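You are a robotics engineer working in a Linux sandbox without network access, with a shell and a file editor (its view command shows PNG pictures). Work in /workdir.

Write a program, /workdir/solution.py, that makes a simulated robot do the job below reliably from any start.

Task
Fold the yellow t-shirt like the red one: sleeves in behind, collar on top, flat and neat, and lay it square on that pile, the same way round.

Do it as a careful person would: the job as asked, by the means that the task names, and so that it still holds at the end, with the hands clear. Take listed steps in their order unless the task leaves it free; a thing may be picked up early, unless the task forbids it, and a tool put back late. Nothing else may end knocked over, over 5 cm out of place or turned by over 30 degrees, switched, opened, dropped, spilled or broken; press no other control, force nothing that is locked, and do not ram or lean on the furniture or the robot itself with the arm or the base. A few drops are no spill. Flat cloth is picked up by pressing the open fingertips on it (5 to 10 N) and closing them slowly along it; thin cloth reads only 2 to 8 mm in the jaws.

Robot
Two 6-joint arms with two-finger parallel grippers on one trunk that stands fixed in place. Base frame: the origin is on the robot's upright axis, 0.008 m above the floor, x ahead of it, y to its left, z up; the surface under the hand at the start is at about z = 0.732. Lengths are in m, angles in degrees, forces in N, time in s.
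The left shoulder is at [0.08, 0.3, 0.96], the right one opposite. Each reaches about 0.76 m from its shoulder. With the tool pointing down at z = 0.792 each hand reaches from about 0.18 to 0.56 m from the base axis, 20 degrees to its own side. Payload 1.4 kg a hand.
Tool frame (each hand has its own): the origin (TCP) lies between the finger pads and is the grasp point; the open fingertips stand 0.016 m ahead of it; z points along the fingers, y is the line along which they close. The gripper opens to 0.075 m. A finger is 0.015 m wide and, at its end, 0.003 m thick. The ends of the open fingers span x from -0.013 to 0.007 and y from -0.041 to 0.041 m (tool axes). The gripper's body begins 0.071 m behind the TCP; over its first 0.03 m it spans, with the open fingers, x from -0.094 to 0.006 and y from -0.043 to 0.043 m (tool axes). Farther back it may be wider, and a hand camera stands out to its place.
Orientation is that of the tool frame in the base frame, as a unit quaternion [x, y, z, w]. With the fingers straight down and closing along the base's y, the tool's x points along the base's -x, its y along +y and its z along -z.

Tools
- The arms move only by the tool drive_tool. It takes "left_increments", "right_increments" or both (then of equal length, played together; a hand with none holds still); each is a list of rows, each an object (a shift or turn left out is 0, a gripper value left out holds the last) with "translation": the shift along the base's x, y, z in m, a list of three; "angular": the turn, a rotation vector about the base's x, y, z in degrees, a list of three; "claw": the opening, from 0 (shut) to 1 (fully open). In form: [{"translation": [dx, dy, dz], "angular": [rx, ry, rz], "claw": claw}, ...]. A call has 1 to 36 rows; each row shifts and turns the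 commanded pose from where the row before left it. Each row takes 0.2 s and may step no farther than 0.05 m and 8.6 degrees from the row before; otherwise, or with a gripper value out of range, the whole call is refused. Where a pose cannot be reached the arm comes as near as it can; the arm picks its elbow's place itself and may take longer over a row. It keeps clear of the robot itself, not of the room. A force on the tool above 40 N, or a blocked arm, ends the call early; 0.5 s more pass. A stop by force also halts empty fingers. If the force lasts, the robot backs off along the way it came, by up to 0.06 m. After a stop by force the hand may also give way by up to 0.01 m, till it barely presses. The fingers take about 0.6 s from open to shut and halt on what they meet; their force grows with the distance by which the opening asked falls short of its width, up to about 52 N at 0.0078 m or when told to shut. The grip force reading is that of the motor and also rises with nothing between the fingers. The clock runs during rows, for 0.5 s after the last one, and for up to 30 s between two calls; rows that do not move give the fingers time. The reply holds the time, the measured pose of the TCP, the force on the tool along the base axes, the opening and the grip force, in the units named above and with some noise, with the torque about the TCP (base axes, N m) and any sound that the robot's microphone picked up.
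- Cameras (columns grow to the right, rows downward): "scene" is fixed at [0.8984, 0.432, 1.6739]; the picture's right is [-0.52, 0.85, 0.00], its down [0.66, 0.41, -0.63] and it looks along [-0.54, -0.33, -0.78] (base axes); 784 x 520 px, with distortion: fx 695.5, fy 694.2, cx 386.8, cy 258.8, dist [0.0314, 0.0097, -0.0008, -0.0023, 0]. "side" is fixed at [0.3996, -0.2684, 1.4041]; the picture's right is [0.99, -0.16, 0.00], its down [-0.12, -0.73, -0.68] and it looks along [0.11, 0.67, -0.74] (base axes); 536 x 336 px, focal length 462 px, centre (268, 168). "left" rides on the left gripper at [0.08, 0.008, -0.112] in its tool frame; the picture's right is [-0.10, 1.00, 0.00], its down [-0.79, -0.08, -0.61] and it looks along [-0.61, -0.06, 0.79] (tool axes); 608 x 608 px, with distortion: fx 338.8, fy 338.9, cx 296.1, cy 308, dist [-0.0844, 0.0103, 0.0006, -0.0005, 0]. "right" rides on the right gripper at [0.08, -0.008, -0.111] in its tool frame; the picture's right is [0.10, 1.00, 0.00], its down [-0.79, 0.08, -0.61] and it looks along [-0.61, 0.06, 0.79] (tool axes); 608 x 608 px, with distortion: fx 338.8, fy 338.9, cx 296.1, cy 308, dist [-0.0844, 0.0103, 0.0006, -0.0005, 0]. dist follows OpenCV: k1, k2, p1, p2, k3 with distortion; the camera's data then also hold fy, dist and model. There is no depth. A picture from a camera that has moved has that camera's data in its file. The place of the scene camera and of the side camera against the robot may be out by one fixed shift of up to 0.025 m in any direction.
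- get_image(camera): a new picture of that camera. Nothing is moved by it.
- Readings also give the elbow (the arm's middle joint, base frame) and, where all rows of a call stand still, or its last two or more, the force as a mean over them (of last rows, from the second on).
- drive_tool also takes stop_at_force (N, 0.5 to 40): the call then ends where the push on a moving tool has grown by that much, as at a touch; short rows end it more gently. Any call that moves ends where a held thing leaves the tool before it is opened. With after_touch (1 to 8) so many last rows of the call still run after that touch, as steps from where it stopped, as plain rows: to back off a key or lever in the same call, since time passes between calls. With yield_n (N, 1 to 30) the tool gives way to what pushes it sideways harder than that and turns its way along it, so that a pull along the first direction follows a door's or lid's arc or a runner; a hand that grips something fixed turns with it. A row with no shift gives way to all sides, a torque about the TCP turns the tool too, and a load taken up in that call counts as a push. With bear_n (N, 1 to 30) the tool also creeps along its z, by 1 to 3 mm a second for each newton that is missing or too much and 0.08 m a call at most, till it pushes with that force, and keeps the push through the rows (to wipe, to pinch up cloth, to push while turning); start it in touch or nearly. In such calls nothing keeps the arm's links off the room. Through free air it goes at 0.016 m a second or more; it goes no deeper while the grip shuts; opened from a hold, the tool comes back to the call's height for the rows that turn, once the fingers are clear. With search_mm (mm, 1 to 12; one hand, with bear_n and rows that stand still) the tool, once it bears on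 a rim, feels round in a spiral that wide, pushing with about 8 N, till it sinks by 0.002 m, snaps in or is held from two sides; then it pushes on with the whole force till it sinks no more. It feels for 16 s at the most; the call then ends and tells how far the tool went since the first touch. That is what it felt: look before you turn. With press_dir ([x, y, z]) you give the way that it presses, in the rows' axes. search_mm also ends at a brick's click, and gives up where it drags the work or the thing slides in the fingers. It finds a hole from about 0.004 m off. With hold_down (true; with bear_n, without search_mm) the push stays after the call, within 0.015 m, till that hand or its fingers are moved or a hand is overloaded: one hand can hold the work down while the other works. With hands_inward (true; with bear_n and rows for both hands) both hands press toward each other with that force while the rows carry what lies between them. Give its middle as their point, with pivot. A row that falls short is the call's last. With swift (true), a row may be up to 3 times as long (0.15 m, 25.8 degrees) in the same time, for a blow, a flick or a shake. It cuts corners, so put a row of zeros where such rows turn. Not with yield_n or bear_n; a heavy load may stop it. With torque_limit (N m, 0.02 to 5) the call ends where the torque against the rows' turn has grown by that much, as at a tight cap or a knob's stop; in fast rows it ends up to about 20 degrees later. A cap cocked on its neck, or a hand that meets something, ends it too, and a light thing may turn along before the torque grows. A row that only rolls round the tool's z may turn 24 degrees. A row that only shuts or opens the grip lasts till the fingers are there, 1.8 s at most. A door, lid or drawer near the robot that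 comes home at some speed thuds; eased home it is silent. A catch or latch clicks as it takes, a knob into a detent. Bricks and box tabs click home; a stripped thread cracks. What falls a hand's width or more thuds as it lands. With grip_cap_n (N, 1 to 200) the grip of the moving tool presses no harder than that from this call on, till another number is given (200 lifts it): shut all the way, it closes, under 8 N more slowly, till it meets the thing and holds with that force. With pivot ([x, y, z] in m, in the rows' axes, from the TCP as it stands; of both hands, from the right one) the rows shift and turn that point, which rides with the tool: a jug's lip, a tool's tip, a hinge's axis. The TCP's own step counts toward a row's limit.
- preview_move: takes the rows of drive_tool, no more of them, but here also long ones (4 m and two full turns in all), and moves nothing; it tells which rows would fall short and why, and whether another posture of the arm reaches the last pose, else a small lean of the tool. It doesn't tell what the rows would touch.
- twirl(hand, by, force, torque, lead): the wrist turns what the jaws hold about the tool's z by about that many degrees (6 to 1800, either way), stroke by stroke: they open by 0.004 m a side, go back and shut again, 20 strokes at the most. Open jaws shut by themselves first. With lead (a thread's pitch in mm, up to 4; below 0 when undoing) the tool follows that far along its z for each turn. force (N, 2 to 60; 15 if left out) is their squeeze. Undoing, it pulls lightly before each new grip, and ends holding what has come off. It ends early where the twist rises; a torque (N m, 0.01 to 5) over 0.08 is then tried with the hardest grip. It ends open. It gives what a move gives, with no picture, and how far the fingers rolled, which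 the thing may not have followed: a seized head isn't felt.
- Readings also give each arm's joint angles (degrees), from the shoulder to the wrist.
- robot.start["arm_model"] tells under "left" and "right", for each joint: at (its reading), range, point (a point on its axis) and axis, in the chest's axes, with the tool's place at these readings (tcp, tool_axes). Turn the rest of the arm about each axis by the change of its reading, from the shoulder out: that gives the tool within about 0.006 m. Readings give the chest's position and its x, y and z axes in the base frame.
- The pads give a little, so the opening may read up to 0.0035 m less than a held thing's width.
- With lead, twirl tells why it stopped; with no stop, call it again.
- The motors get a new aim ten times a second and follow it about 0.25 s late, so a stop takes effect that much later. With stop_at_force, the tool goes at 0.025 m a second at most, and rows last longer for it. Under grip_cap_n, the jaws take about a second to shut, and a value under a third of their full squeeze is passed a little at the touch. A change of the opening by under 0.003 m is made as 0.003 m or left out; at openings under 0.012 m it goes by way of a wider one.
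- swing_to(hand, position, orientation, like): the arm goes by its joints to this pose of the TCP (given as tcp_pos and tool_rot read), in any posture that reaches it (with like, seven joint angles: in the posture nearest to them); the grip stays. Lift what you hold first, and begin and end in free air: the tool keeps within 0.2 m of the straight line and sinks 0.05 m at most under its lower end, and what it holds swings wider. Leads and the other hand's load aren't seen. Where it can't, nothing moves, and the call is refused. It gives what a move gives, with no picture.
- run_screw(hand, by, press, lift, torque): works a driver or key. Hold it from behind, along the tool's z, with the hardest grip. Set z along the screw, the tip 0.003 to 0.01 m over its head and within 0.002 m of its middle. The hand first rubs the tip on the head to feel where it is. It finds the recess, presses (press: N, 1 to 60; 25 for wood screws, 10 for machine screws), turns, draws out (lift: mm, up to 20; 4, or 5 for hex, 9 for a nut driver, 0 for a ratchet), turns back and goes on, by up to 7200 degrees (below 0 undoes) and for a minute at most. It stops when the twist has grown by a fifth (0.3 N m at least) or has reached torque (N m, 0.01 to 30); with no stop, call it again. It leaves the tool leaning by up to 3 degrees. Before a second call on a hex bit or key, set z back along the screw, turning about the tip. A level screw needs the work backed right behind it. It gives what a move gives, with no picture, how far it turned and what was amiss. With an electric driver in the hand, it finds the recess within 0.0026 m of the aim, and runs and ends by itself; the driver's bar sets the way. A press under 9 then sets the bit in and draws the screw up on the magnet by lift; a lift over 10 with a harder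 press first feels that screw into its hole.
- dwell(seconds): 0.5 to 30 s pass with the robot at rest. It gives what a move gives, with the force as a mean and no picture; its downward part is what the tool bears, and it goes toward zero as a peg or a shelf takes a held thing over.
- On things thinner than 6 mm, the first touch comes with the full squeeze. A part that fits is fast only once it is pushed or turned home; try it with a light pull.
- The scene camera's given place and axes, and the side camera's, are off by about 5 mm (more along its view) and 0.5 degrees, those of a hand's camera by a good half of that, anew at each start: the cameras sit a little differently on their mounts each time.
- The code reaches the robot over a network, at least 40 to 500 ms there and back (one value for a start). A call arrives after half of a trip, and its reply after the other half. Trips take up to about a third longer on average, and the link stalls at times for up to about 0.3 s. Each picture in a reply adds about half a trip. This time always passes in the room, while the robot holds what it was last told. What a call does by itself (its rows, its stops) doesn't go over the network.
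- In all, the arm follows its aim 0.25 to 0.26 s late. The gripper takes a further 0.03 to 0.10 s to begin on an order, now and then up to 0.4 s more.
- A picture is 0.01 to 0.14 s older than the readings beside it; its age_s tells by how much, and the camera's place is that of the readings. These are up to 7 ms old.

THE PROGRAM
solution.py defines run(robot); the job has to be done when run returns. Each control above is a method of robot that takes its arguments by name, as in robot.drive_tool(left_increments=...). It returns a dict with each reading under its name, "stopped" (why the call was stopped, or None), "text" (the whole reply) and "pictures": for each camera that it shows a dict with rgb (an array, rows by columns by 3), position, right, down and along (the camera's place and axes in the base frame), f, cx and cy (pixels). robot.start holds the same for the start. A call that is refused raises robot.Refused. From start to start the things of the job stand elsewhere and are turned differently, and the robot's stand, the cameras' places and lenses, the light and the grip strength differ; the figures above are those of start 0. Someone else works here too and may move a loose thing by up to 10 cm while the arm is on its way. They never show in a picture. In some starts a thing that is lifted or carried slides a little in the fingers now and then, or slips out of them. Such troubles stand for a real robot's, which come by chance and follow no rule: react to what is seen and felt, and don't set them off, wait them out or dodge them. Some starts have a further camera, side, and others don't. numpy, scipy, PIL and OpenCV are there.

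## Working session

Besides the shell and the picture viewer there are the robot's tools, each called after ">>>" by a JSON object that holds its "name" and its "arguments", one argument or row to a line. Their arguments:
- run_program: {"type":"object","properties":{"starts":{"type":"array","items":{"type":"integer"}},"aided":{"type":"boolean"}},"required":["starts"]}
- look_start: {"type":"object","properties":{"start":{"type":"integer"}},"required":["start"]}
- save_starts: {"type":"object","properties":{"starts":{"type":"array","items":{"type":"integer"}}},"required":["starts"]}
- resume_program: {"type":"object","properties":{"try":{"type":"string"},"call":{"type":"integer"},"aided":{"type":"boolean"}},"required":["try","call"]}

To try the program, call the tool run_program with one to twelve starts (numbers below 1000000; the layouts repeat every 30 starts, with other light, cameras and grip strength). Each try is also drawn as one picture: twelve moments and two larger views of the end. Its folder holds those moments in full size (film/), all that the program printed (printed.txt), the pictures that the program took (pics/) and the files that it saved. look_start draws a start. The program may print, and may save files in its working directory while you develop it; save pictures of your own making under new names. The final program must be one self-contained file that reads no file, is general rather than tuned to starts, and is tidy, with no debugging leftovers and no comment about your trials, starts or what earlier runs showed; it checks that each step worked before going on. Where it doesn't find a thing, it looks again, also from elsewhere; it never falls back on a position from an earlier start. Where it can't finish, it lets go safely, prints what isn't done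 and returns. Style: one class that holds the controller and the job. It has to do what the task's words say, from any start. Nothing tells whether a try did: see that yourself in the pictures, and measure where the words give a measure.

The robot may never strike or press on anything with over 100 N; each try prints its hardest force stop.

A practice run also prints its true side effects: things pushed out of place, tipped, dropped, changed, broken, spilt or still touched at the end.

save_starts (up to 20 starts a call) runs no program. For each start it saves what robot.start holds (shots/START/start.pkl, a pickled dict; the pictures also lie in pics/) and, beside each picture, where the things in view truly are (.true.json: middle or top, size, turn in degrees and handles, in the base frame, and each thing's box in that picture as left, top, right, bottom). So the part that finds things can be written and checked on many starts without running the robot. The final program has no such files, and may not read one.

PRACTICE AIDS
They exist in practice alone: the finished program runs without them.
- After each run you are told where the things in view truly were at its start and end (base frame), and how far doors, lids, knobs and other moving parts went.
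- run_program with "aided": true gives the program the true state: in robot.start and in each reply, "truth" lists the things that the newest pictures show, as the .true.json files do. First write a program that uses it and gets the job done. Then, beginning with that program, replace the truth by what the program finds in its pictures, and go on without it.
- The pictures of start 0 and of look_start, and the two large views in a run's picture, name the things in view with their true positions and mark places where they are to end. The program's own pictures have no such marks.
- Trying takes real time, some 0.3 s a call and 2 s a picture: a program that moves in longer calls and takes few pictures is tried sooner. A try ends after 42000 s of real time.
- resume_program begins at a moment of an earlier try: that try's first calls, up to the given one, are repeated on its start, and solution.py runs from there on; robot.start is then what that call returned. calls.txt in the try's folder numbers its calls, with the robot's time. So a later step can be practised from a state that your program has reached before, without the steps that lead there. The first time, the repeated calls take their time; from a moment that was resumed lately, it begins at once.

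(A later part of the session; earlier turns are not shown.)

```bash
cd /workdir && sed -n 1,420p solution.py
```

```text
"""Folds a t-shirt that lies back up and lays it on a pile of folded ones.

Both sides are turned in, which leaves a strip. Its hem is laid on the shoulders, which leaves a packet. That is
turned over onto the pile, collar on top. Lengths are in m, forces in N, angles in degrees (joints: radians).
"""
import re
from contextlib import suppress
from itertools import product
from types import SimpleNamespace as Record

import cv2
import numpy as np
from scipy.ndimage import map_coordinates
from scipy.optimize import minimize
from scipy.spatial.transform import Rotation

UP = np.array([0.0, 0.0, 1.0])
SIDE = {"left": 1, "right": -1}
OTHER = {"left": "right", "right": "left"}

OPEN = 0.075                                        # widest opening of the jaws
TIP = np.array([-0.003, 0.0, 0.016])                # between the fingertips, tool frame
CAMERA = np.array([0.083, 0.0, -0.127])             # from the fingertips, tool axes
STIFFNESS = np.array([80.0, 80, 80, 10, 10, 10])    # of the joints, N m / rad
STICTION = np.radians([0.13, 0.38, 0.38, 0.2, 0.25, 0.25])
TRUNK_EDGE = np.array([0.095, 0.0, -0.065])         # its upper front edge, from an arm's first joint
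HAND_BALLS = np.array([[0.085, 0, -0.135, 0.032], [-0.045, 0.02, -0.105, 0.04], [-0.045, -0.02, -0.105, 0.04],
                       [0, 0, -0.147, 0.06], [0, 0, -0.04, 0.032]])     # from the fingertips, with radius
LEANS = sorted(product(range(-32, 61, 4), (0, -8, 8)), key=lambda lean: abs(lean[0]) + 2 * abs(lean[1]))
# What is fitted for each arm: joint zeros, sags, shift of the arm, shift and turn of its camera.
FIT_SPREAD = [0.01] * 3 + [0.05, 0.03, 0.035] + [0.002] * 3 + [0.03] * 3 + [0.003, 0.003, 0.006] + [0.005] * 3

FULL_STRETCH = 0.72                                 # how far a hand can work from its arm's first joint
FOLD_INSET = 0.0065                                 # of a side's fold line, from the pile's half width
HEM_CLEAR = 0.236                                   # least x at which both hands can take the hem
HEM_BITE = 0.021                                    # how much of the hem is pinched
HEM_SHORT = 0.028                                   # the hem is laid so far short of the collar's end
HEM_SHIFT = 0.004                                   # and so far to the left
HEM_STRETCH = 0.004                                 # each hand goes so far outward, to keep it taut
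GRIP_AHEAD = 0.024                                  # of the packet's middle, where its weight balances
GRIP_DEPTH = 0.056                                  # how far the fingers go in over the packet's side
GAPE = 0.062                                        # their opening meanwhile
LANDING = np.array([0.001, 0.010, 0.069])           # of the fingertips, from their place on a packet on the table
LAYING_DIP = 24                                     # steeper fingers crease the packet as they lay it down
LONGEST_STROKE = 0.027                              # of the fingertips on the pile; the cloth goes half as far
SQUARE_ENOUGH = 0.018                               # distance of the shirt's corners from the pile's
SHIRT_WEIGHT = 1.3
# How far a cuff is taken ahead of and past its place. The left one has to end where the packet will be gripped.
CUFF_AIM = {1: (0.004, 0.028), -1: (-0.008, 0.022)}
# The packet's way across the pile. Each waypoint: the share of the way from the landing place to the pile's right
# edge; the height in lengths of what hangs from the fingers; the hand's lean (see flipped); the share of its twist.
APPROACH = ((-0.64, 0.34, 0.4, 0),)
TURN_OVER = ((0, 0.56, 0.3, 0), (0.7, 0.76, 0.2, 0.5), (1.02, 0.925, 0.05, 1), (0.91, 0.81, -0.25, 0.85),
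             (0.67, 0.56, -0.45, 0.5))
LAY_DOWN = ((0.4, 0.3, -0.73, 0.17), (0.2, 0.1, -0.93, 0), (0, 0, -1, 0))

PACKET_RIM = 0.015                                  # height of the folded shirt's outline
PILE_RIM = 0.035                                    # height of the top shirt's outline
PILE_TOP = 0.041
PILE_FRINGE = np.array([0.012, 0.006])              # what its outline loses to shade and at the collar's points
TABLE_BLUE = np.array([0.71, 1.0, 1.28])            # red, green and blue of the table top, at its coldest
CELL = 0.002                                        # of the top-down map
MAP_X, MAP_Y = np.meshgrid(np.arange(0.9, 0.08, -CELL), np.arange(0.7, -0.8, -CELL), indexing="ij")


def heading(degrees):
    return np.array([np.cos(np.radians(degrees)), np.sin(np.radians(degrees)), 0.0])


def bearing(vector):
    return np.degrees(np.arctan2(vector[1], vector[0]))


def wrap(degrees):
    return (degrees + 180) % 360 - 180


def attitude(yaw, pitch=0.0, roll=0.0):
    """Fingers down, hand facing yaw; they lean ahead by pitch and to its left by roll."""
    return Rotation.from_euler("ZXY", [yaw, roll, -pitch], degrees=True).as_matrix() * [-1, 1, -1]


def flipped(yaw, skew, dip, lean):
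    """The hand on a packet that lies to its left (lean 1), hangs from it (0) or lies to its right (-1)."""
    return Rotation.from_euler("Z", yaw, degrees=True).as_matrix() @ Rotation.from_euler(
        "XYX", [90 * lean, -skew, -dip * lean], degrees=True).as_matrix() * [-1, 1, -1]


def turn(rotvec):
    return cv2.Rodrigues(np.asarray(rotvec, float))[0]


def turn_between(start, end):
    return Rotation.from_matrix(end @ start.T).as_rotvec()


def pose(tip, axes, width, press=0.0, rows=1):
    """A waypoint: true fingertip place, tool axes, opening, downward push in N, fewest rows."""
    return Record(tip=np.array(tip, float), axes=axes, width=width, press=press, rows=rows)


def frame(origin, yaw):
    """A level frame: u runs along yaw (hem to collar), v to the left of it."""
    return Record(origin=np.array(origin, float), yaw=yaw, axes=np.array([heading(yaw), heading(yaw + 90), UP]))


def spot(within, u, v, z=0.0):
    return within.origin + np.array([u, v, z]) @ within.axes


def local(within, points):
    return ((points - within.origin) @ within.axes[:2].T).T


def clearance(mask):
    """How far each cell of a map mask lies inside it."""
    return cv2.distanceTransform(mask.astype(np.uint8), cv2.DIST_L2, 5) * CELL


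def map_distance(point):
    return np.hypot(MAP_X - point[0], MAP_Y - point[1])


class ShirtFolder:
    def __init__(self, robot):
        self.robot = robot
        self.reading = robot.start
        self.table = 0.74
        self.bare_table = np.zeros(MAP_X.shape, np.uint8)
        self.table_top = self.cloth = self.shirt = self.cut = self.pile = None
        self.arms = {hand: self.build_arm(hand) for hand in SIDE}
        for hand in SIDE:
            self.resync(hand)

    # ------------------------------------------------------------------ kinematics

    def build_arm(self, hand):
        model = self.robot.start["arm_model"][hand]
        chest = np.array(self.robot.start["chest position"])
        used = [i for i, axis in enumerate(model["axis"]) if np.linalg.norm(axis) > 0.5]
        axis = np.array(model["axis"])[used]
        axes = Rotation.from_matrix(np.array(model["tool_axes"]).T).as_matrix()
        return Record(used=used, at=np.radians(model["at"])[used], range=np.radians(model["range"])[used],
                      point=np.array(model["point"])[used] + chest,
                      axis=axis / np.linalg.norm(axis, axis=1)[:, None],
                      tip=np.array(model["tcp"]) + chest + axes @ TIP, axes=axes,
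                      fit=np.zeros(18), way=np.zeros(6), width=OPEN, adrift=False, alarms=0)

    def joints(self, hand):
        return np.radians(self.reading[hand + "_joint angles"])[self.arms[hand].used]

    def forward(self, hand, q):
        """Fingertip, tool axes, Jacobian at the fingertip and the joints' places."""
        arm = self.arms[hand]
        rot, shift, points, axes = np.eye(3), np.zeros(3), np.zeros((6, 3)), np.zeros((6, 3))
        for i in range(6):
            points[i], axes[i] = rot @ arm.point[i] + shift, rot @ arm.axis[i]
            rot = rot @ turn(arm.axis[i] * (q[i] - arm.at[i]))
            shift = points[i] - rot @ arm.point[i]
        tip = rot @ arm.tip + shift
        return tip, rot @ arm.axes, np.vstack([np.cross(axes, tip - points).T, axes.T]), points

    def inverse(self, hand, tip, axes, q=None):
        """True joint angles for a true pose, and whether they reach it."""
        arm = self.arms[hand]
        tip = tip - arm.fit[9:12]
        if q is None:
            swing = np.radians(bearing(tip - arm.point[0])) * arm.axis[0, 2]
            q = np.r_[swing, np.radians([35, 90, 40, 90, 0])]
        weight = np.array([1, 1, 1, 0.2, 0.2, 0.2])
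        for _ in range(25):
            at, at_axes, jacobian, _ = self.forward(hand, q)
            error = np.r_[tip - at, turn_between(at_axes, axes)] * weight
            if np.linalg.norm(error) < 2e-4:
                return q, True
            jacobian = jacobian * weight[:, None]
            step = np.linalg.solve(jacobian.T @ jacobian + 1e-4 * np.eye(6), jacobian.T @ error)
            q = np.clip(q + step * min(1, 0.5 / np.abs(step).max()), *arm.range.T)
        return q, False

    def error_terms(self, hand, q):
        """Maps six zero errors and three sags under gravity to the joints' errors."""
        tip, _, jacobian, points = self.forward(hand, q)
        masses = np.array([1.0, 0.6, 0.4, 0.4, 0.6])
        centres = np.vstack([points[2:], (tip + points[5]) / 2])
        terms = np.eye(6, 9)
        for j in (1, 2, 3):
            lever = masses[j - 1:] @ (centres[j - 1:] - points[j])
            terms[j, 5 + j] = np.cross(lever, -9.8 * UP) @ jacobian[3:, j]
        return terms

    def joint_error(self, hand, q):
        return self.error_terms(hand, q) @ self.arms[hand].fit[:9]

    def twist_terms(self, hand, q, point):
        """Maps the joints' errors and a shift of the arm to the shift and turn of a point on the tool."""
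        _, _, jacobian, points = self.forward(hand, q)
        by_joint = np.vstack([np.cross(jacobian[3:].T, point - points).T, jacobian[3:]])
        return np.c_[by_joint @ self.error_terms(hand, q), np.eye(6, 3)]

    def true_pose(self, hand):
        axes = Rotation.from_quat(self.reading[hand + "_tool_rot"]).as_matrix()
        tip = self.reading[hand + "_tcp_pos"] + axes @ TIP
        twist = self.twist_terms(hand, self.joints(hand), tip) @ self.arms[hand].fit[:12]
        return pose(tip + twist[:3], turn(twist[3:]) @ axes, self.arms[hand].width)

    def comfortable(self, hand, tip, axes):
        """Whether a pose is reached well inside the joints' ranges and clear of the trunk."""
        arm = self.arms[hand]
        if np.linalg.norm(tip - 0.18 * axes[:, 2] - arm.point[0]) > 0.57:
            return False
        q, reached = self.inverse(hand, tip, axes)
        q = q - self.joint_error(hand, q)
        low, high = arm.range.T + np.radians([[5, 5, 22, 5, 12, 4], [-5, -5, -12, -4, -12, -4]])
        if not reached or np.any(q < low) or np.any(q > high):
            return False
        tip, axes = self.forward(hand, q)[:2]
        balls = tip + HAND_BALLS[:, :3] @ axes.T - arm.point[0]
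        from_trunk = np.linalg.norm(np.maximum(balls - TRUNK_EDGE, 0)[:, ::2], axis=1)
        from_shoulder = np.linalg.norm(balls[:, :2], axis=1)
        return bool(np.all(from_trunk > HAND_BALLS[:, 3]) and np.all(from_shoulder > 2.8 * HAND_BALLS[:, 3]))

    # ---------------------------------------------------------------------- motion

    def resync(self, hand, way=0.0):
        """Works the commanded pose out from the measured one, which lags by friction the way the joints went."""
        arm, q = self.arms[hand], self.joints(hand)
        lag = self.forward(hand, q)[2] @ (STICTION * way)
        arm.command = (self.reading[hand + "_tcp_pos"] + lag[:3],
                       turn(lag[3:]) @ Rotation.from_quat(self.reading[hand + "_tool_rot"]).as_matrix())
        arm.goal, arm.q, arm.way = self.true_pose(hand), q + self.joint_error(hand, q), way

    def anchor(self, hand):
        """Gives the commanded pose outright, so that the robot's and this program's agree exactly."""
        arm = self.arms[hand]
        with suppress(self.robot.Refused):
            self.reading = self.robot.swing_to(
                hand=hand, position=arm.command[0].tolist(), like=list(self.reading[hand + "_joint angles"]),
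                orientation=Rotation.from_matrix(arm.command[1]).as_quat().tolist())
            arm.adrift = False

    def row_to(self, hand, goal):
        """One row toward a true pose, allowing for joint errors, friction and the push asked."""
        arm = self.arms[hand]
        q, _ = self.inverse(hand, goal.tip, goal.axes, arm.q)
        arm.way = np.clip(arm.way + (q - arm.q) / np.radians(0.4), -1, 1)
        tip, axes, jacobian, _ = self.forward(hand, q)
        aim = q - self.joint_error(hand, q) + STICTION * arm.way - goal.press * jacobian[2] / STIFFNESS
        aim_tip, aim_axes = self.forward(hand, aim)[:2]
        axes = aim_axes @ axes.T @ goal.axes
        tcp = goal.tip - arm.fit[9:12] + aim_tip - tip - axes @ TIP
        shift, spin = tcp - arm.command[0], turn_between(arm.command[1], axes)
        shift *= min(1, 0.0495 / (np.linalg.norm(shift) + 1e-9))
        spin *= min(1, np.radians(8.5) / (np.linalg.norm(spin) + 1e-9))
        row = {"translation": shift.tolist(), "angular": np.degrees(spin).tolist()}
        if goal.width != arm.width:
            row["claw"] = float(np.clip(goal.width / OPEN, 0, 1))
        arm.command = (arm.command[0] + shift, turn(spin) @ arm.command[1])
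        arm.q, arm.goal, arm.width, goal.way = q, goal, goal.width, arm.way
        return row

    def move(self, paths, step=0.035, patience=0):
        """Plays a list of waypoints for each hand named; False at a stop or after more short rows than patience."""
        goals = {hand: [self.arms[hand].goal] for hand in paths}
        for ends in zip(*paths.values()):
            starts = [part[-1] for part in goals.values()]
            spins = [turn_between(a.axes, b.axes) for a, b in zip(starts, ends)]
            count = int(np.ceil(max(max(np.linalg.norm(b.tip - a.tip) / step, np.degrees(np.linalg.norm(s)) / 7.5,
                                        b.rows) for a, b, s in zip(starts, ends, spins))))
            for part, a, b, spin in zip(goals.values(), starts, ends, spins):
                part += [pose(a.tip + t * (b.tip - a.tip), turn(t * spin) @ a.axes, a.width + t * (b.width - a.width),
                              a.press + t * (b.press - a.press)) for t in np.linspace(0, 1, count + 1)[1:]]
        first, total = 1, max(map(len, goals.values()))
        while first < total:
            self.reading = self.robot.drive_tool(**{
                hand + "_increments": [self.row_to(hand, goal) for goal in part[first:first + 36]]
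                for hand, part in goals.items()})
            stopped = self.reading["stopped"]
            if not stopped and "out of reach" not in self.reading["text"]:
                first += 36
                continue
            row = re.search(r"row (\d+)", self.reading["text"])
            first = min(total, first + (max(1, int(row[1])) if row else 36))
            for hand, part in goals.items():
                self.arms[hand].width, self.arms[hand].adrift = part[first - 1].width, True
                self.resync(hand, 0.0 if stopped else part[first - 1].way)
            if stopped or not patience:
                return False
            patience -= 1
        return True

    def travel(self, goals):
        """Takes hands to poses through free air, their joints turning evenly."""
        paths = {}
        for hand, goal in goals.items():
            arm = self.arms[hand]
            paths[hand] = []
            for q in np.linspace(arm.q, self.inverse(hand, goal.tip, goal.axes)[0], 5)[1:-1]:
                tip, axes = self.forward(hand, q)[:2]
                tip = tip + arm.fit[9:12]
                tip[2] = max(tip[2], min(arm.goal.tip[2], goal.tip[2]))
                paths[hand].append(pose(tip, axes, goal.width))
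            paths[hand].append(goal)
        arrived = self.move(paths, step=0.045)
        for hand in goals:
            if arrived and self.arms[hand].adrift:
                self.anchor(hand)
        return arrived

    def rest(self):
        self.reading = self.robot.dwell(seconds=0.5)

    def step_aside(self, hand):
        return self.travel({hand: pose([0.27, 0.35 * SIDE[hand], 1.01], attitude(-45 * SIDE[hand], 18), OPEN)})

    def touch_table(self, hand, place):
        """Feels for the bare table at a place; lists the touch, if there was one, for adjust."""
        arm = self.arms[hand]
        above = pose(place + 0.1 * UP, attitude(bearing(place - arm.point[0])), 0)
        self.travel({hand: above})
        self.move({hand: [pose(place + 0.02 * UP, above.axes, 0)]})
        self.reading = self.robot.drive_tool(
            **{hand + "_increments": [{"translation": [0, 0, -0.003]}] * 20}, stop_at_force=7)
        self.resync(hand)
        terms = self.twist_terms(hand, self.joints(hand), arm.goal.tip)[2]
        touched = self.reading["stopped"] and abs(arm.goal.tip[2] - self.table) < 0.012
        felt = [(hand, arm.goal.tip[2] - terms @ arm.fit[:12], terms)] if touched else []
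        self.move({hand: [above]})
        return felt

    # --------------------------------------------------------------------- cameras

    @staticmethod
    def balanced(rgb):
        """A picture without any cold colour cast, which is judged by the table's blue."""
        sample = cv2.resize(rgb, None, fx=0.25, fy=0.25, interpolation=cv2.INTER_AREA)
        hue, saturation, value = cv2.split(cv2.cvtColor(sample, cv2.COLOR_RGB2HSV))
        bluish = (hue >= 80) & (hue <= 130) & (saturation > 25) & (value > 70)
        if bluish.mean() < 0.05:
            return rgb
        blue = np.median(sample[bluish & (saturation >= 0.7 * np.percentile(saturation[bluish], 80))], 0)
        gain = np.clip(TABLE_BLUE * blue[1] / np.maximum(blue, 1), [1, 1, 0.7], [1.5, 1, 1])
        return np.clip(rgb * gain, 0, 255).astype(np.uint8)

    def picture(self, hand):
        """A picture of a hand's camera, with what is needed to correct its pose."""
        shot = self.robot.get_image(camera=hand)["pictures"][hand]
        place = np.array(shot["position"], float)
        axes = Rotation.from_matrix(np.array([shot["right"], shot["down"], shot["along"]]).T).as_matrix()
        terms = np.c_[self.twist_terms(hand, self.joints(hand), place), np.kron(np.eye(2), axes)]
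        rgb = self.balanced(np.asarray(shot["rgb"]))
        return Record(hand=hand, shot=shot, rgb=rgb, place=place, axes=axes, terms=terms)

    def camera_pose(self, view):
        twist = view.terms @ self.arms[view.hand].fit
        return view.place + twist[:3], turn(twist[3:]) @ view.axes

    def project(self, view, points):
        place, axes = self.camera_pose(view)
        seen = ((points - place) @ axes).astype(np.float32)
        depth = np.maximum(seen[..., 2], 1e-3)
        x, y = np.clip(seen[..., 0] / depth, -1.6, 1.6), np.clip(seen[..., 1] / depth, -1.6, 1.6)
        shot = view.shot
        k1, k2, p1, p2, k3 = map(float, shot.get("dist", np.zeros(5)))
        r2 = x * x + y * y
        gain = 1 + r2 * (k1 + r2 * (k2 + r2 * k3))
        return ((x * gain + 2 * p1 * x * y + p2 * (r2 + 2 * x * x)) * shot["f"] + shot["cx"],
                (y * gain + p1 * (r2 + 2 * y * y) + 2 * p2 * x * y) * shot.get("fy", shot["f"]) + shot["cy"])

    def from_above(self, view, image, height):
        """An image of a view laid onto the map, as if all that it shows lay at that height."""
        columns, rows = self.project(view, np.stack([MAP_X, MAP_Y, np.full_like(MAP_X, height)], -1))
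        return cv2.remap(image, columns.astype(np.float32), rows.astype(np.float32), cv2.INTER_LINEAR)

    @staticmethod
    def colours(view):
        """Masks of the yellow shirt, the red shirt and the table top."""
        hue, saturation, value = cv2.split(cv2.cvtColor(cv2.GaussianBlur(view.rgb, (0, 0), 0.8), cv2.COLOR_RGB2HSV))
        return Record(yellow=(hue >= 15) & (hue <= 38) & (saturation > 70) & (value > 60),
                      red=((hue <= 8) | (hue >= 168)) & (saturation > 95) & (value > 55),
                      table=(hue >= 90) & (hue <= 120) & (saturation > 50) & (value > 70))

    # ----------------------------------------------------------------- calibration

    def table_grain(self, view):
        """The table's mottle in a view, from above, and where it is seen."""
        bare = cv2.erode(self.colours(view).table.astype(np.float32), np.ones((7, 7)))
        grey = np.log(cv2.GaussianBlur(view.rgb.astype(np.float32).sum(2), (0, 0), 0.8) + 10)
        grey, bare = cv2.split(self.from_above(view, cv2.merge([grey, bare]), self.table))
        near = map_distance(view.place) < 2.3 * (view.place[2] - self.table)
        bare = cv2.erode(((bare > 0.99) & near).astype(np.float32), np.ones((5, 5)))
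        fine, coarse = (cv2.GaussianBlur(grey * bare, (0, 0), s) / (cv2.GaussianBlur(bare, (0, 0), s) + 1e-6)
                        for s in (1, 4))
        return np.clip(fine - coarse, -0.03, 0.03) * bare, cv2.blur(bare, (37, 37))

    @staticmethod
    def match_grain(first, second, search):
        """Rows of (row, column) in one map and (row, column) of the same mottle in the other."""
        half, found = 18, []
        padded = cv2.copyMakeBorder(second[0], *[search] * 4, cv2.BORDER_CONSTANT)
        shared = ((first[1] > 0.8) & (second[1] > 0.6))[half:-half:half, half:-half:half]
        for i, j in np.argwhere(shared) * half:
            size = 2 * half + 1
            score = cv2.matchTemplate(padded[i:i + size + 2 * search, j:j + size + 2 * search],
                                      first[0][i:i + size, j:j + size], cv2.TM_CCORR_NORMED)
            a, b = np.unravel_index(score.argmax(), score.shape)
            if score[a, b] > 0.55 and 0 < min(a, b) and max(a, b) < 2 * search:
                da, db = ((s[2] - s[0]) / (4 * s[1] - 2 * s[0] - 2 * s[2] + 1e-9)
                          for s in (score[a - 1:a + 2, b], score[a, b - 1:b + 2]))
                found.append((i + half, j + half, i + half + a + da - search, j + half + b + db - search))
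        found = np.array(found).reshape(-1, 4)
        if len(found) < 7:
            return found[:0]
        warp, agree = cv2.findHomography(found[:, :2], found[:, 2:], cv2.RANSAC, 1.0)
        if warp is None or agree.sum() < 7:
            return found[:0]
        found = found[agree[:, 0] > 0]
        return found[np.linspace(0, len(found) - 1, min(len(found), 24)).astype(int)]

    def match_views(self, views, search):
```

```bash
cd /workdir && sed -n 420,790p solution.py
```

```text
    def match_views(self, views, search):
        """Pairs of sight lines, in their cameras' axes, that meet on the table."""
        grains = [self.table_grain(view) for view in views]
        indices, rays = [np.zeros((0, 2), int)], [np.zeros((0, 2, 3))]
        for i in range(len(views)):
            for j in range(i):
                found = self.match_grain(grains[i], grains[j], search)
                pair = []
                for k, cells in ((i, found[:, :2]), (j, found[:, 2:])):
                    place, axes = self.camera_pose(views[k])
                    pair.append((self.places(cells) - place) @ axes)
                indices.append(np.tile([i, j], (len(found), 1)))
                rays.append(np.stack(pair, 1))
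        return np.vstack(indices), np.vstack(rays)

    def places(self, cells):
        """Places on the table of map cells given as rows of (row, column)."""
        return np.c_[[MAP_X[0, 0], MAP_Y[0, 0]] - cells * CELL, np.full(len(cells), self.table)]

    def adjust(self, views, matches, touches=()):
        """Fits both arms' errors and the table's height to matched sight lines and touches; returns the misfit."""
        indices, rays = matches
        spread = np.r_[FIT_SPREAD, FIT_SPREAD, 0.03]
        prior = np.r_[np.zeros(36), self.table]
        ahead = {}
        for hand, arm in self.arms.items():
            tip = arm.point[0] + [0.32, 0, -0.1]
            ahead[hand] = self.twist_terms(hand, self.inverse(hand, tip, attitude(0))[0], tip)[:3]

        def misfit(values):
            self.arms["left"].fit, self.arms["right"].fit, self.table = values[:18], values[18:36], values[36]
            places, axes = (np.array(part)[indices] for part in zip(*map(self.camera_pose, views)))
            sight = np.einsum("nkij,nkj->nki", axes, rays)
            height = places[..., 2:] - self.table
            hits = places[..., :2] - sight[..., :2] * height / sight[..., 2:]
            felt = [(z + terms @ self.arms[hand].fit[:12] - self.table) / 0.0001 for hand, z, terms in touches]
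            tips_off = np.ravel([ahead[hand] @ arm.fit[:12] for hand, arm in self.arms.items()])
            return np.r_[((hits[:, 0] - hits[:, 1]) / height.sum(1)).ravel() / 0.002,
                         felt, 8 * tips_off / 0.003, 8 * (values - prior) / spread]

        values = np.r_[self.arms["left"].fit, self.arms["right"].fit, self.table]
        for _ in range(8):
            rest = misfit(values)
            slope = np.array([(misfit(values + 1e-6 * unit) - rest) / 1e-6 for unit in np.eye(37)]).T
            weight = np.where(np.arange(len(rest)) < 2 * len(rays), 1 / np.sqrt(1 + rest ** 2), 1)
            values = values - np.linalg.solve(slope.T @ (slope * weight[:, None]), slope.T @ (weight * rest))
        return np.median(np.abs(misfit(values)[:2 * len(rays)])) if len(rays) else np.inf

    def look(self, x=0.28, y=0.21, z=1.06, yaw=-25, pitch=18, roll=0):
        """Pictures from both hands: the left one at this pose, the right one at its mirror image."""
        goals = {hand: pose([x, s * y, z], attitude(s * yaw, pitch, s * roll), OPEN) for hand, s in SIDE.items()}
        if not self.travel(goals):
            for hand, goal in goals.items():
                self.travel({hand: goal})
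        self.rest()
        return [self.picture(hand) for hand in SIDE]

    def calibrate(self):
        """Finds how far the arms' readings are off, from the table's mottle in several views."""
        views = []
        for where in ((0.30, 0.30, 0.99, -65, 5, 0), (0.36, 0.17, 0.93, -20, 0, 10), (0.42, 0.13, 0.98, -10, 20, 0),
                      (0.42, 0.28, 0.92, 0, 15, -20), (0.30, 0.30, 0.98, 60, 0, 0), (0.30, 0.17, 0.98, 35, 10, -15),
                      (0.25, 0.20, 1.02, -15, 8, 0), ()):
            views += self.look(*where)
        for search in (28, 6):
            matches = self.match_views(views, search)
            self.adjust(views, matches)
        bare = np.max([self.table_grain(view)[1] for view in views], 0) > 0.95
        bare = self.places(np.argwhere(cv2.erode(bare.astype(np.uint8), np.ones((5, 5)))))
        touches = []
        for hand, arm in self.arms.items():
            away = np.linalg.norm((bare - arm.point[0])[:, :2], axis=1)
            cost = np.abs(away - 0.38) + 0.1 * np.abs(bare[:, 1] - 0.2 * SIDE[hand]) + (bare[:, 0] < 0.29)
            touches += self.touch_table(hand, bare[cost.argmin()])
            self.step_aside(hand)
        misfit = self.adjust(views, matches, touches)
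        for hand, arm in self.arms.items():
            arm.goal = self.true_pose(hand)
        if misfit > 3 or not touches:
            raise RuntimeError("the hands' places over the table can't be worked out")
        return views

    # -------------------------------------------------------------- finding things

    @staticmethod
    def largest(mask, convex=False):
        """A mask's largest patch, with its holes or all its hollows filled."""
        mask = cv2.morphologyEx(mask.astype(np.uint8), cv2.MORPH_OPEN, np.ones((3, 3)))
        outlines = sorted(cv2.findContours(mask, cv2.RETR_EXTERNAL, cv2.CHAIN_APPROX_NONE)[0], key=cv2.contourArea)
        mask[:] = 0
        for outline in outlines[-1:]:
            cv2.fillPoly(mask, [cv2.convexHull(outline) if convex else outline], 1)
        return mask

    def map_table(self, views, within=True):
        """Adds the bare table that the views show to the area in which things are looked for."""
        seen = sum(self.from_above(view, self.colours(view).table.astype(np.float32), self.table) for view in views)
        self.bare_table |= self.largest((seen > min(1.5, len(views) / 2)) & within)
        self.table_top = self.largest(self.bare_table, convex=True)
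        # In the trunk's shade the table reaches a little farther than it is seen.
        self.table_top |= cv2.dilate(self.table_top, np.ones((21, 21))) & (MAP_X < 0.22)

    def patch(self, views, colour, height):
        """Map mask of the largest patch of a colour that lies so high above the table."""
        votes = 0
        for view in views:
            masks = self.colours(view)
            vote = getattr(masks, colour).astype(np.float32) - masks.table
            slant = map_distance(view.place) / (view.place[2] - self.table)
            votes = votes + self.from_above(view, vote, self.table + height) / (1 + slant ** 2) ** 2
        return self.largest(votes * self.table_top > 0.02)

    def unmoved(self, hand, colour, mask, place, radius, allowed=0.05):
        """Whether a new picture shows a patch of colour, round a place, where its mask has it."""
        arm, view = self.arms[hand], self.picture(hand)
        masks = self.colours(view)
        bare = masks.table & (np.ptp(view.rgb, axis=2) > 25)     # the trunk is bluish too, but duller
        seen = self.from_above(view, getattr(masks, colour).astype(np.float32) - bare, place[2])
        seen *= self.table_top * (map_distance(place) < radius)
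        margin = cv2.getStructuringElement(cv2.MORPH_ELLIPSE, (11, 11))
        wrong = np.where(seen > 0, seen * (1 - cv2.dilate(mask, margin)), -seen * cv2.erode(mask, margin))
        # Each alarm brings a fresh mask, so a further one needs stronger evidence.
        moved = wrong.sum() > (1 + arm.alarms) * allowed * np.abs(seen).sum()
        arm.alarms = arm.alarms + 1 if moved else 0
        return not moved

    def rim(self, mask):
        return self.places(np.argwhere(mask > cv2.erode(mask, np.ones((3, 3)))))

    @staticmethod
    def on_map(image, points):
        """An image's values at places of the map."""
        cells = ([MAP_X[0, 0], MAP_Y[0, 0]] - points[:, :2]) / CELL
        return map_coordinates(image.astype(np.float32), cells.T, order=1, mode="nearest")

    def measure_shirt(self, mask):
        """The open shirt's frame, from the middle of its hem, and its measures."""
        points = self.places(np.argwhere(mask))
        centre = points.mean(0)

        def symmetry(yaw):
            across = heading(yaw + 90)
            return self.on_map(mask, points[::7] - 2 * np.outer((points[::7] - centre) @ across, across)).mean()

        yaw = max(np.arange(-90, 90, 3), key=symmetry)
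        yaw = max(yaw + np.arange(-2, 2.1, 0.25), key=symmetry)
        u, v = local(frame(centre, yaw), points)
        if u[np.abs(v).argmax()] < 0:
            yaw, u, v = wrap(yaw + 180), -u, -v
        hem = np.percentile(u, 0.2)
        u, v = u - hem, np.abs(v)
        half = np.percentile(v[u < 0.3 * u.max()], 99.5)
        cuff = np.array([[u[i], v[i]] for i in (np.argmax(v - u - (v < half + 0.02)), np.argmax(v + 0.3 * u))])
        return frame(centre + hem * heading(yaw), yaw), Record(length=u.max(), half=half, cuff=cuff,
                                                               symmetry=symmetry(yaw))

    def follow(self, shirt, known, mask):
        """The frame in which a known part of the outline, (u, v), best fits a mask."""
        edge = mask > cv2.erode(mask, np.ones((3, 3)))
        away = np.minimum(clearance(~edge), 0.012)
        found = []
        for yaw in shirt.yaw + np.arange(-40, 41, 2):
            cells = np.round(-known.T @ frame(shirt.origin, yaw).axes[:2, :2] / CELL).astype(int)
            corner = cells.min(0)
            stencil = np.zeros(cells.max(0) - corner + 1, np.float32)
            np.add.at(stencil, tuple((cells - corner).T), 1 / len(cells))
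            least, _, at, _ = cv2.minMaxLoc(cv2.matchTemplate(away, stencil, cv2.TM_CCORR))
            found.append((least, *self.places(np.array([at[::-1] - corner]))[0, :2], yaw))
        start = np.array(min(found)[1:])

        def misfit(values):
            guess = frame([*values[:2], self.table], values[2])
            return self.on_map(away, guess.origin + known.T @ guess.axes[:2]).mean()

        best = minimize(misfit, start, method="Nelder-Mead",
                        options={"initial_simplex": start + np.eye(4, 3) * [CELL, CELL, 1], "maxiter": 50})
        return frame([*best.x[:2], self.table], best.x[2])

    @staticmethod
    def box(points, yaw):
        """The tightest rectangle round points, turned within 45 degrees of yaw: its middle frame, with size."""
        centre, _, angle = cv2.minAreaRect(points[:, :2].astype(np.float32))
        middle = frame([*centre, points[0, 2]], yaw + (angle - yaw + 45) % 90 - 45)
        middle.size = np.ptp(local(middle, points), axis=1)
        return middle

    def measure_pile(self, views):
        """The top shirt's middle frame, with its size and mask, or None where it isn't seen."""
        mask = self.largest(self.patch(views, "red", PILE_RIM), convex=True)
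        if mask.sum() * CELL ** 2 < 0.008:
            return None
        points = self.places(np.argwhere(mask))
        red = np.max([self.on_map(self.from_above(view, self.colours(view).red.astype(np.float32),
                                                  self.table + PILE_RIM), points) for view in views], 0)
        # The print lies away from the collar, and the shoulders leave the corners beside it empty.
        to_collar = np.average(points, 0, red) + self.box(points, 0).origin - 2 * points.mean(0)
        pile = self.box(points, bearing(to_collar))
        length, width = pile.size
        pile.mask, pile.whole = mask, len(points) * CELL ** 2 > 0.87 * length * width and length > width > 0.8 * length
        return pile

    def look_down(self, point, first_swing=0):
        """A picture from the right hand, taken from as straight above a point as the arm allows."""
        outward = bearing(point - self.arms["right"].point[0])
        swings = sorted(range(-90, 91, 30), key=lambda swing: abs(swing - first_swing))
        for tilt, far, swing in product((0, 7, 14, 21, 30, 40), (0.37, 0.33), swings):
            lean = turn(np.radians(tilt) * heading(outward - 90))
            axes = lean @ attitude(outward + swing, -14)
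            tip = point + far * lean @ UP - axes @ CAMERA
            if self.comfortable("right", tip, axes):
                self.travel({"right": pose(tip, axes, OPEN)})
                break
        self.rest()
        views = [self.picture("right")]
        self.map_table(views, map_distance(point) < 0.2)
        return views

    def find_pile(self):
        """Takes a close look at the pile, and looks round for it if it isn't where it was last seen."""
        for swing in (0, 60, -60, 0):
            self.pile = self.pile or self.measure_pile(self.look(0.3, 0.32, 1.04, 20 + swing / 2, 12))
            if self.pile:
                self.pile = self.measure_pile(self.look_down(spot(self.pile, 0, 0, PILE_RIM), swing))
            if self.pile and self.pile.whole:
                return
        raise RuntimeError("the pile can't be made out")

    def survey(self):
        """Maps the yellow cloth; if hardly any is seen, from other places too."""
        views = []
        for where in ((), (0.36, 0.2, 1.04, -10, 22), (0.3, 0.32, 1.04, 20, 12)):
            views += self.look(*where)
            self.cloth = self.patch(views, "yellow", 0.004)
            if self.cloth.sum() * CELL ** 2 > 0.015:
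                return
        raise RuntimeError("the yellow shirt isn't to be seen")

    def find_shirt(self):
        """Measures the open shirt, from other places too if its outline comes out lopsided."""
        self.survey()
        for x in (0.24, 0.36, None):
            self.shirt, self.cut = self.measure_shirt(self.cloth)
            if self.cut.symmetry > 0.93:
                return
            if x:
                views = self.look(x, 0.3, 1.04, -45, 18) + self.look(x, 0.15, 1.04, 0, 18)
                self.cloth = self.patch(views, "yellow", 0.004)
        raise RuntimeError("the yellow shirt doesn't lie spread out")

    def track(self, known):
        """Finds the shirt's frame anew by a part of its outline, (u, v), that hasn't changed shape."""
        self.survey()
        self.shirt = self.follow(self.shirt, known, self.cloth)

    def outline(self):
        return local(self.shirt, self.rim(self.cloth))

    def measure_packet(self, point, yaw):
        """The middle frame, with size, of the folded shirt near a point at the height of its outline."""
        for swing in (0, 60, -60):
            self.cloth = self.patch(self.look_down(point, swing), "yellow", point[2] - self.table)
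            if self.cloth.sum() * CELL ** 2 < 0.01:
                self.survey()
            packet = self.box(self.rim(self.cloth), yaw)
            if np.linalg.norm(local(packet, point)) < 0.035:
                break
            point = np.r_[packet.origin[:2], point[2]]
        return packet


    # -------------------------------------------------------------- handling cloth

    def reach(self, hand, tip, axes, width, press=0.0, rows=1):
        """A waypoint whose tool leans as little as it takes for the arm to get there."""
        outward = bearing(tip - self.arms[hand].point[0])
        leant = (turn(np.radians(lean * heading(outward - 90) + roll * heading(outward))) @ axes
                 for lean, roll in LEANS)
        return pose(tip, next((it for it in leant if self.comfortable(hand, tip, it)), axes), width, press, rows)

    def holding(self, hand, thickness=0.0005):
        return self.reading[hand + "_grip_width"] > thickness

    def plan_grip(self, hand, edge, inward, bite, end, spin=0, pitches=range(-20, 46, 5), facing=None):
        """The best way to pinch an edge and take it to end, the hand turning by spin; or None."""
        inner = edge + bite * heading(inward)
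        width = bite + 0.016
        facing = bearing(edge - self.arms[hand].point[0]) / 2 if facing is None else facing
        yaw = facing + min(wrap(inward + 90 - facing), wrap(inward - 90 - facing), key=abs)
        best = None
        for pitch in sorted(pitches, key=abs):
            if best and abs(pitch) >= best.cost:
                break
            if not all(self.comfortable(hand, at, attitude(yaw, pitch))
                       for at in (inner, inner - width / 2 * heading(inward), inner + 0.04 * UP)):
                continue
            leans = sorted((abs(pitch) + 1.5 * abs(p - pitch) + 1.2 * abs(r), p, r)
                           for p in pitches for r in range(-30, 31, 10))
            lean = next((it for it in leans if self.comfortable(hand, end, attitude(yaw + spin, *it[1:]))), None)
            if lean is None:
                break
            if not best or lean[0] < best.cost:
                best = Record(hand=hand, inner=inner, inward=heading(inward), width=width, cost=lean[0],
                              first=np.array([yaw, pitch, 0.0]), last=np.array([yaw + spin, *lean[1:]]))
        return best

    def pinch(self, grips, press):
        """One finger stands on the cloth while the other sweeps its edge up against it; True if all hands hold."""
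        wide, shut = {}, {}
        for grip in grips:
            axes = attitude(*grip.first)
            shut[grip.hand] = grip.inner + 0.009 * abs(axes[2, 0]) * UP
            wide[grip.hand] = pose(shut[grip.hand] - grip.width / 2 * grip.inward, axes, grip.width)
        for hand in SIDE.keys() - wide.keys():
            self.step_aside(hand)
        high, near = ({hand: self.reach(hand, at.tip + z * UP, at.axes, at.width, rows=3) for hand, at in wide.items()}
                      for z in (0.07, 0.032))
        if (self.travel(high) and self.move({hand: [at] for hand, at in near.items()})
                and all(self.unmoved(hand, "yellow", self.cloth, at + 0.003 * UP, 0.06) for hand, at in shut.items())):
            paths = {}
            for hand, at in wide.items():
                off = (near[hand].tip - self.true_pose(hand).tip) * [1, 1, 0]
                low = shut[hand] + off
                paths[hand] = [pose(at.tip + off + 0.008 * UP, at.axes, at.width, rows=2),
                               pose(at.tip + off, at.axes, at.width, press, rows=3),
                               pose(low, at.axes, 0, press, rows=6), pose(low, at.axes, 0, rows=3),
                               pose(low + 0.018 * UP, at.axes, 0, rows=2)]
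            held = self.move(paths) and all(map(self.holding, wide))
            if held:
                return True
            self.move({hand: [pose(shut[hand] + 0.006 * UP, at.axes, self.arms[hand].width),
                              pose(at.tip + 0.006 * UP, at.axes, at.width, rows=3)] for hand, at in wide.items()},
                      patience=4)
        self.move({hand: [at] for hand, at in high.items()}, patience=4)
        return False

    def arc(self, grip, start, end, height):
        """Eight waypoints that turn a pinched edge over."""
        path = []
        for angle in np.linspace(0, np.pi, 9)[1:]:
            share = (1 - np.cos(angle)) / 2
            axes = attitude(*grip.first + min(1, 1.3 * share) * (grip.last - grip.first))
            tip = start + share * (end - start)
            tip[2] += (self.table + height - tip[2]) * np.sin(angle)
            path.append(self.reach(grip.hand, tip, axes, 0))
        return path

    def let_go(self, hands, ahead):
        """Opens while moving on, so that the trailing finger strokes the pinched edge flat."""
        self.move({hand: [self.reach(hand, self.arms[hand].goal.tip + far * ahead + high * UP,
                                     self.arms[hand].goal.axes, 0.024, rows=2)
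                          for far, high in ((0.01, 0), (0.035, 0.004), (0.035, 0.06))] for hand in hands}, patience=6)

    def slide(self, hand, places, axes, spin=0):
        """Slides the shirt with the open fingertips pressed on it, through places, the hand turning by spin."""
        low = (0.009 * abs(axes[2, 0]) + 0.002) * UP
        way = [self.reach(hand, place + low, turn(np.radians(angle) * UP) @ axes, 0.06, 4, rows=3)
               for place, angle in zip(places, np.linspace(0, spin, len(places)))]
        self.step_aside(OTHER[hand])
        if (self.travel({hand: self.reach(hand, places[0] + 0.07 * UP, axes, 0.06)})
                and self.unmoved(hand, "yellow", self.cloth, places[0] + 0.004 * UP, 0.1)):
            self.move({hand: [pose(way[0].tip + 0.01 * UP, way[0].axes, 0.06, rows=3)] + way})
            at = self.arms[hand].goal
            self.move({hand: [self.reach(hand, at.tip + 0.07 * UP, at.axes, 0.06, rows=4)]}, patience=4)
        self.track(self.outline())

    def jaw(self, lower, axes, width, press=0.0, rows=3):
        """A waypoint of the right hand, lying on its side, by the place of its lower fingertip."""
        return self.reach("right", lower + width / 2 * axes[:, 1] * np.sign(axes[2, 1]), axes, width, press, rows)

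    def stroke(self, packet, strokes, press, spread=0.0):
        """Makes strokes, (start, way), on the shirt on the pile with the right hand's fingertips, which may spread."""
```

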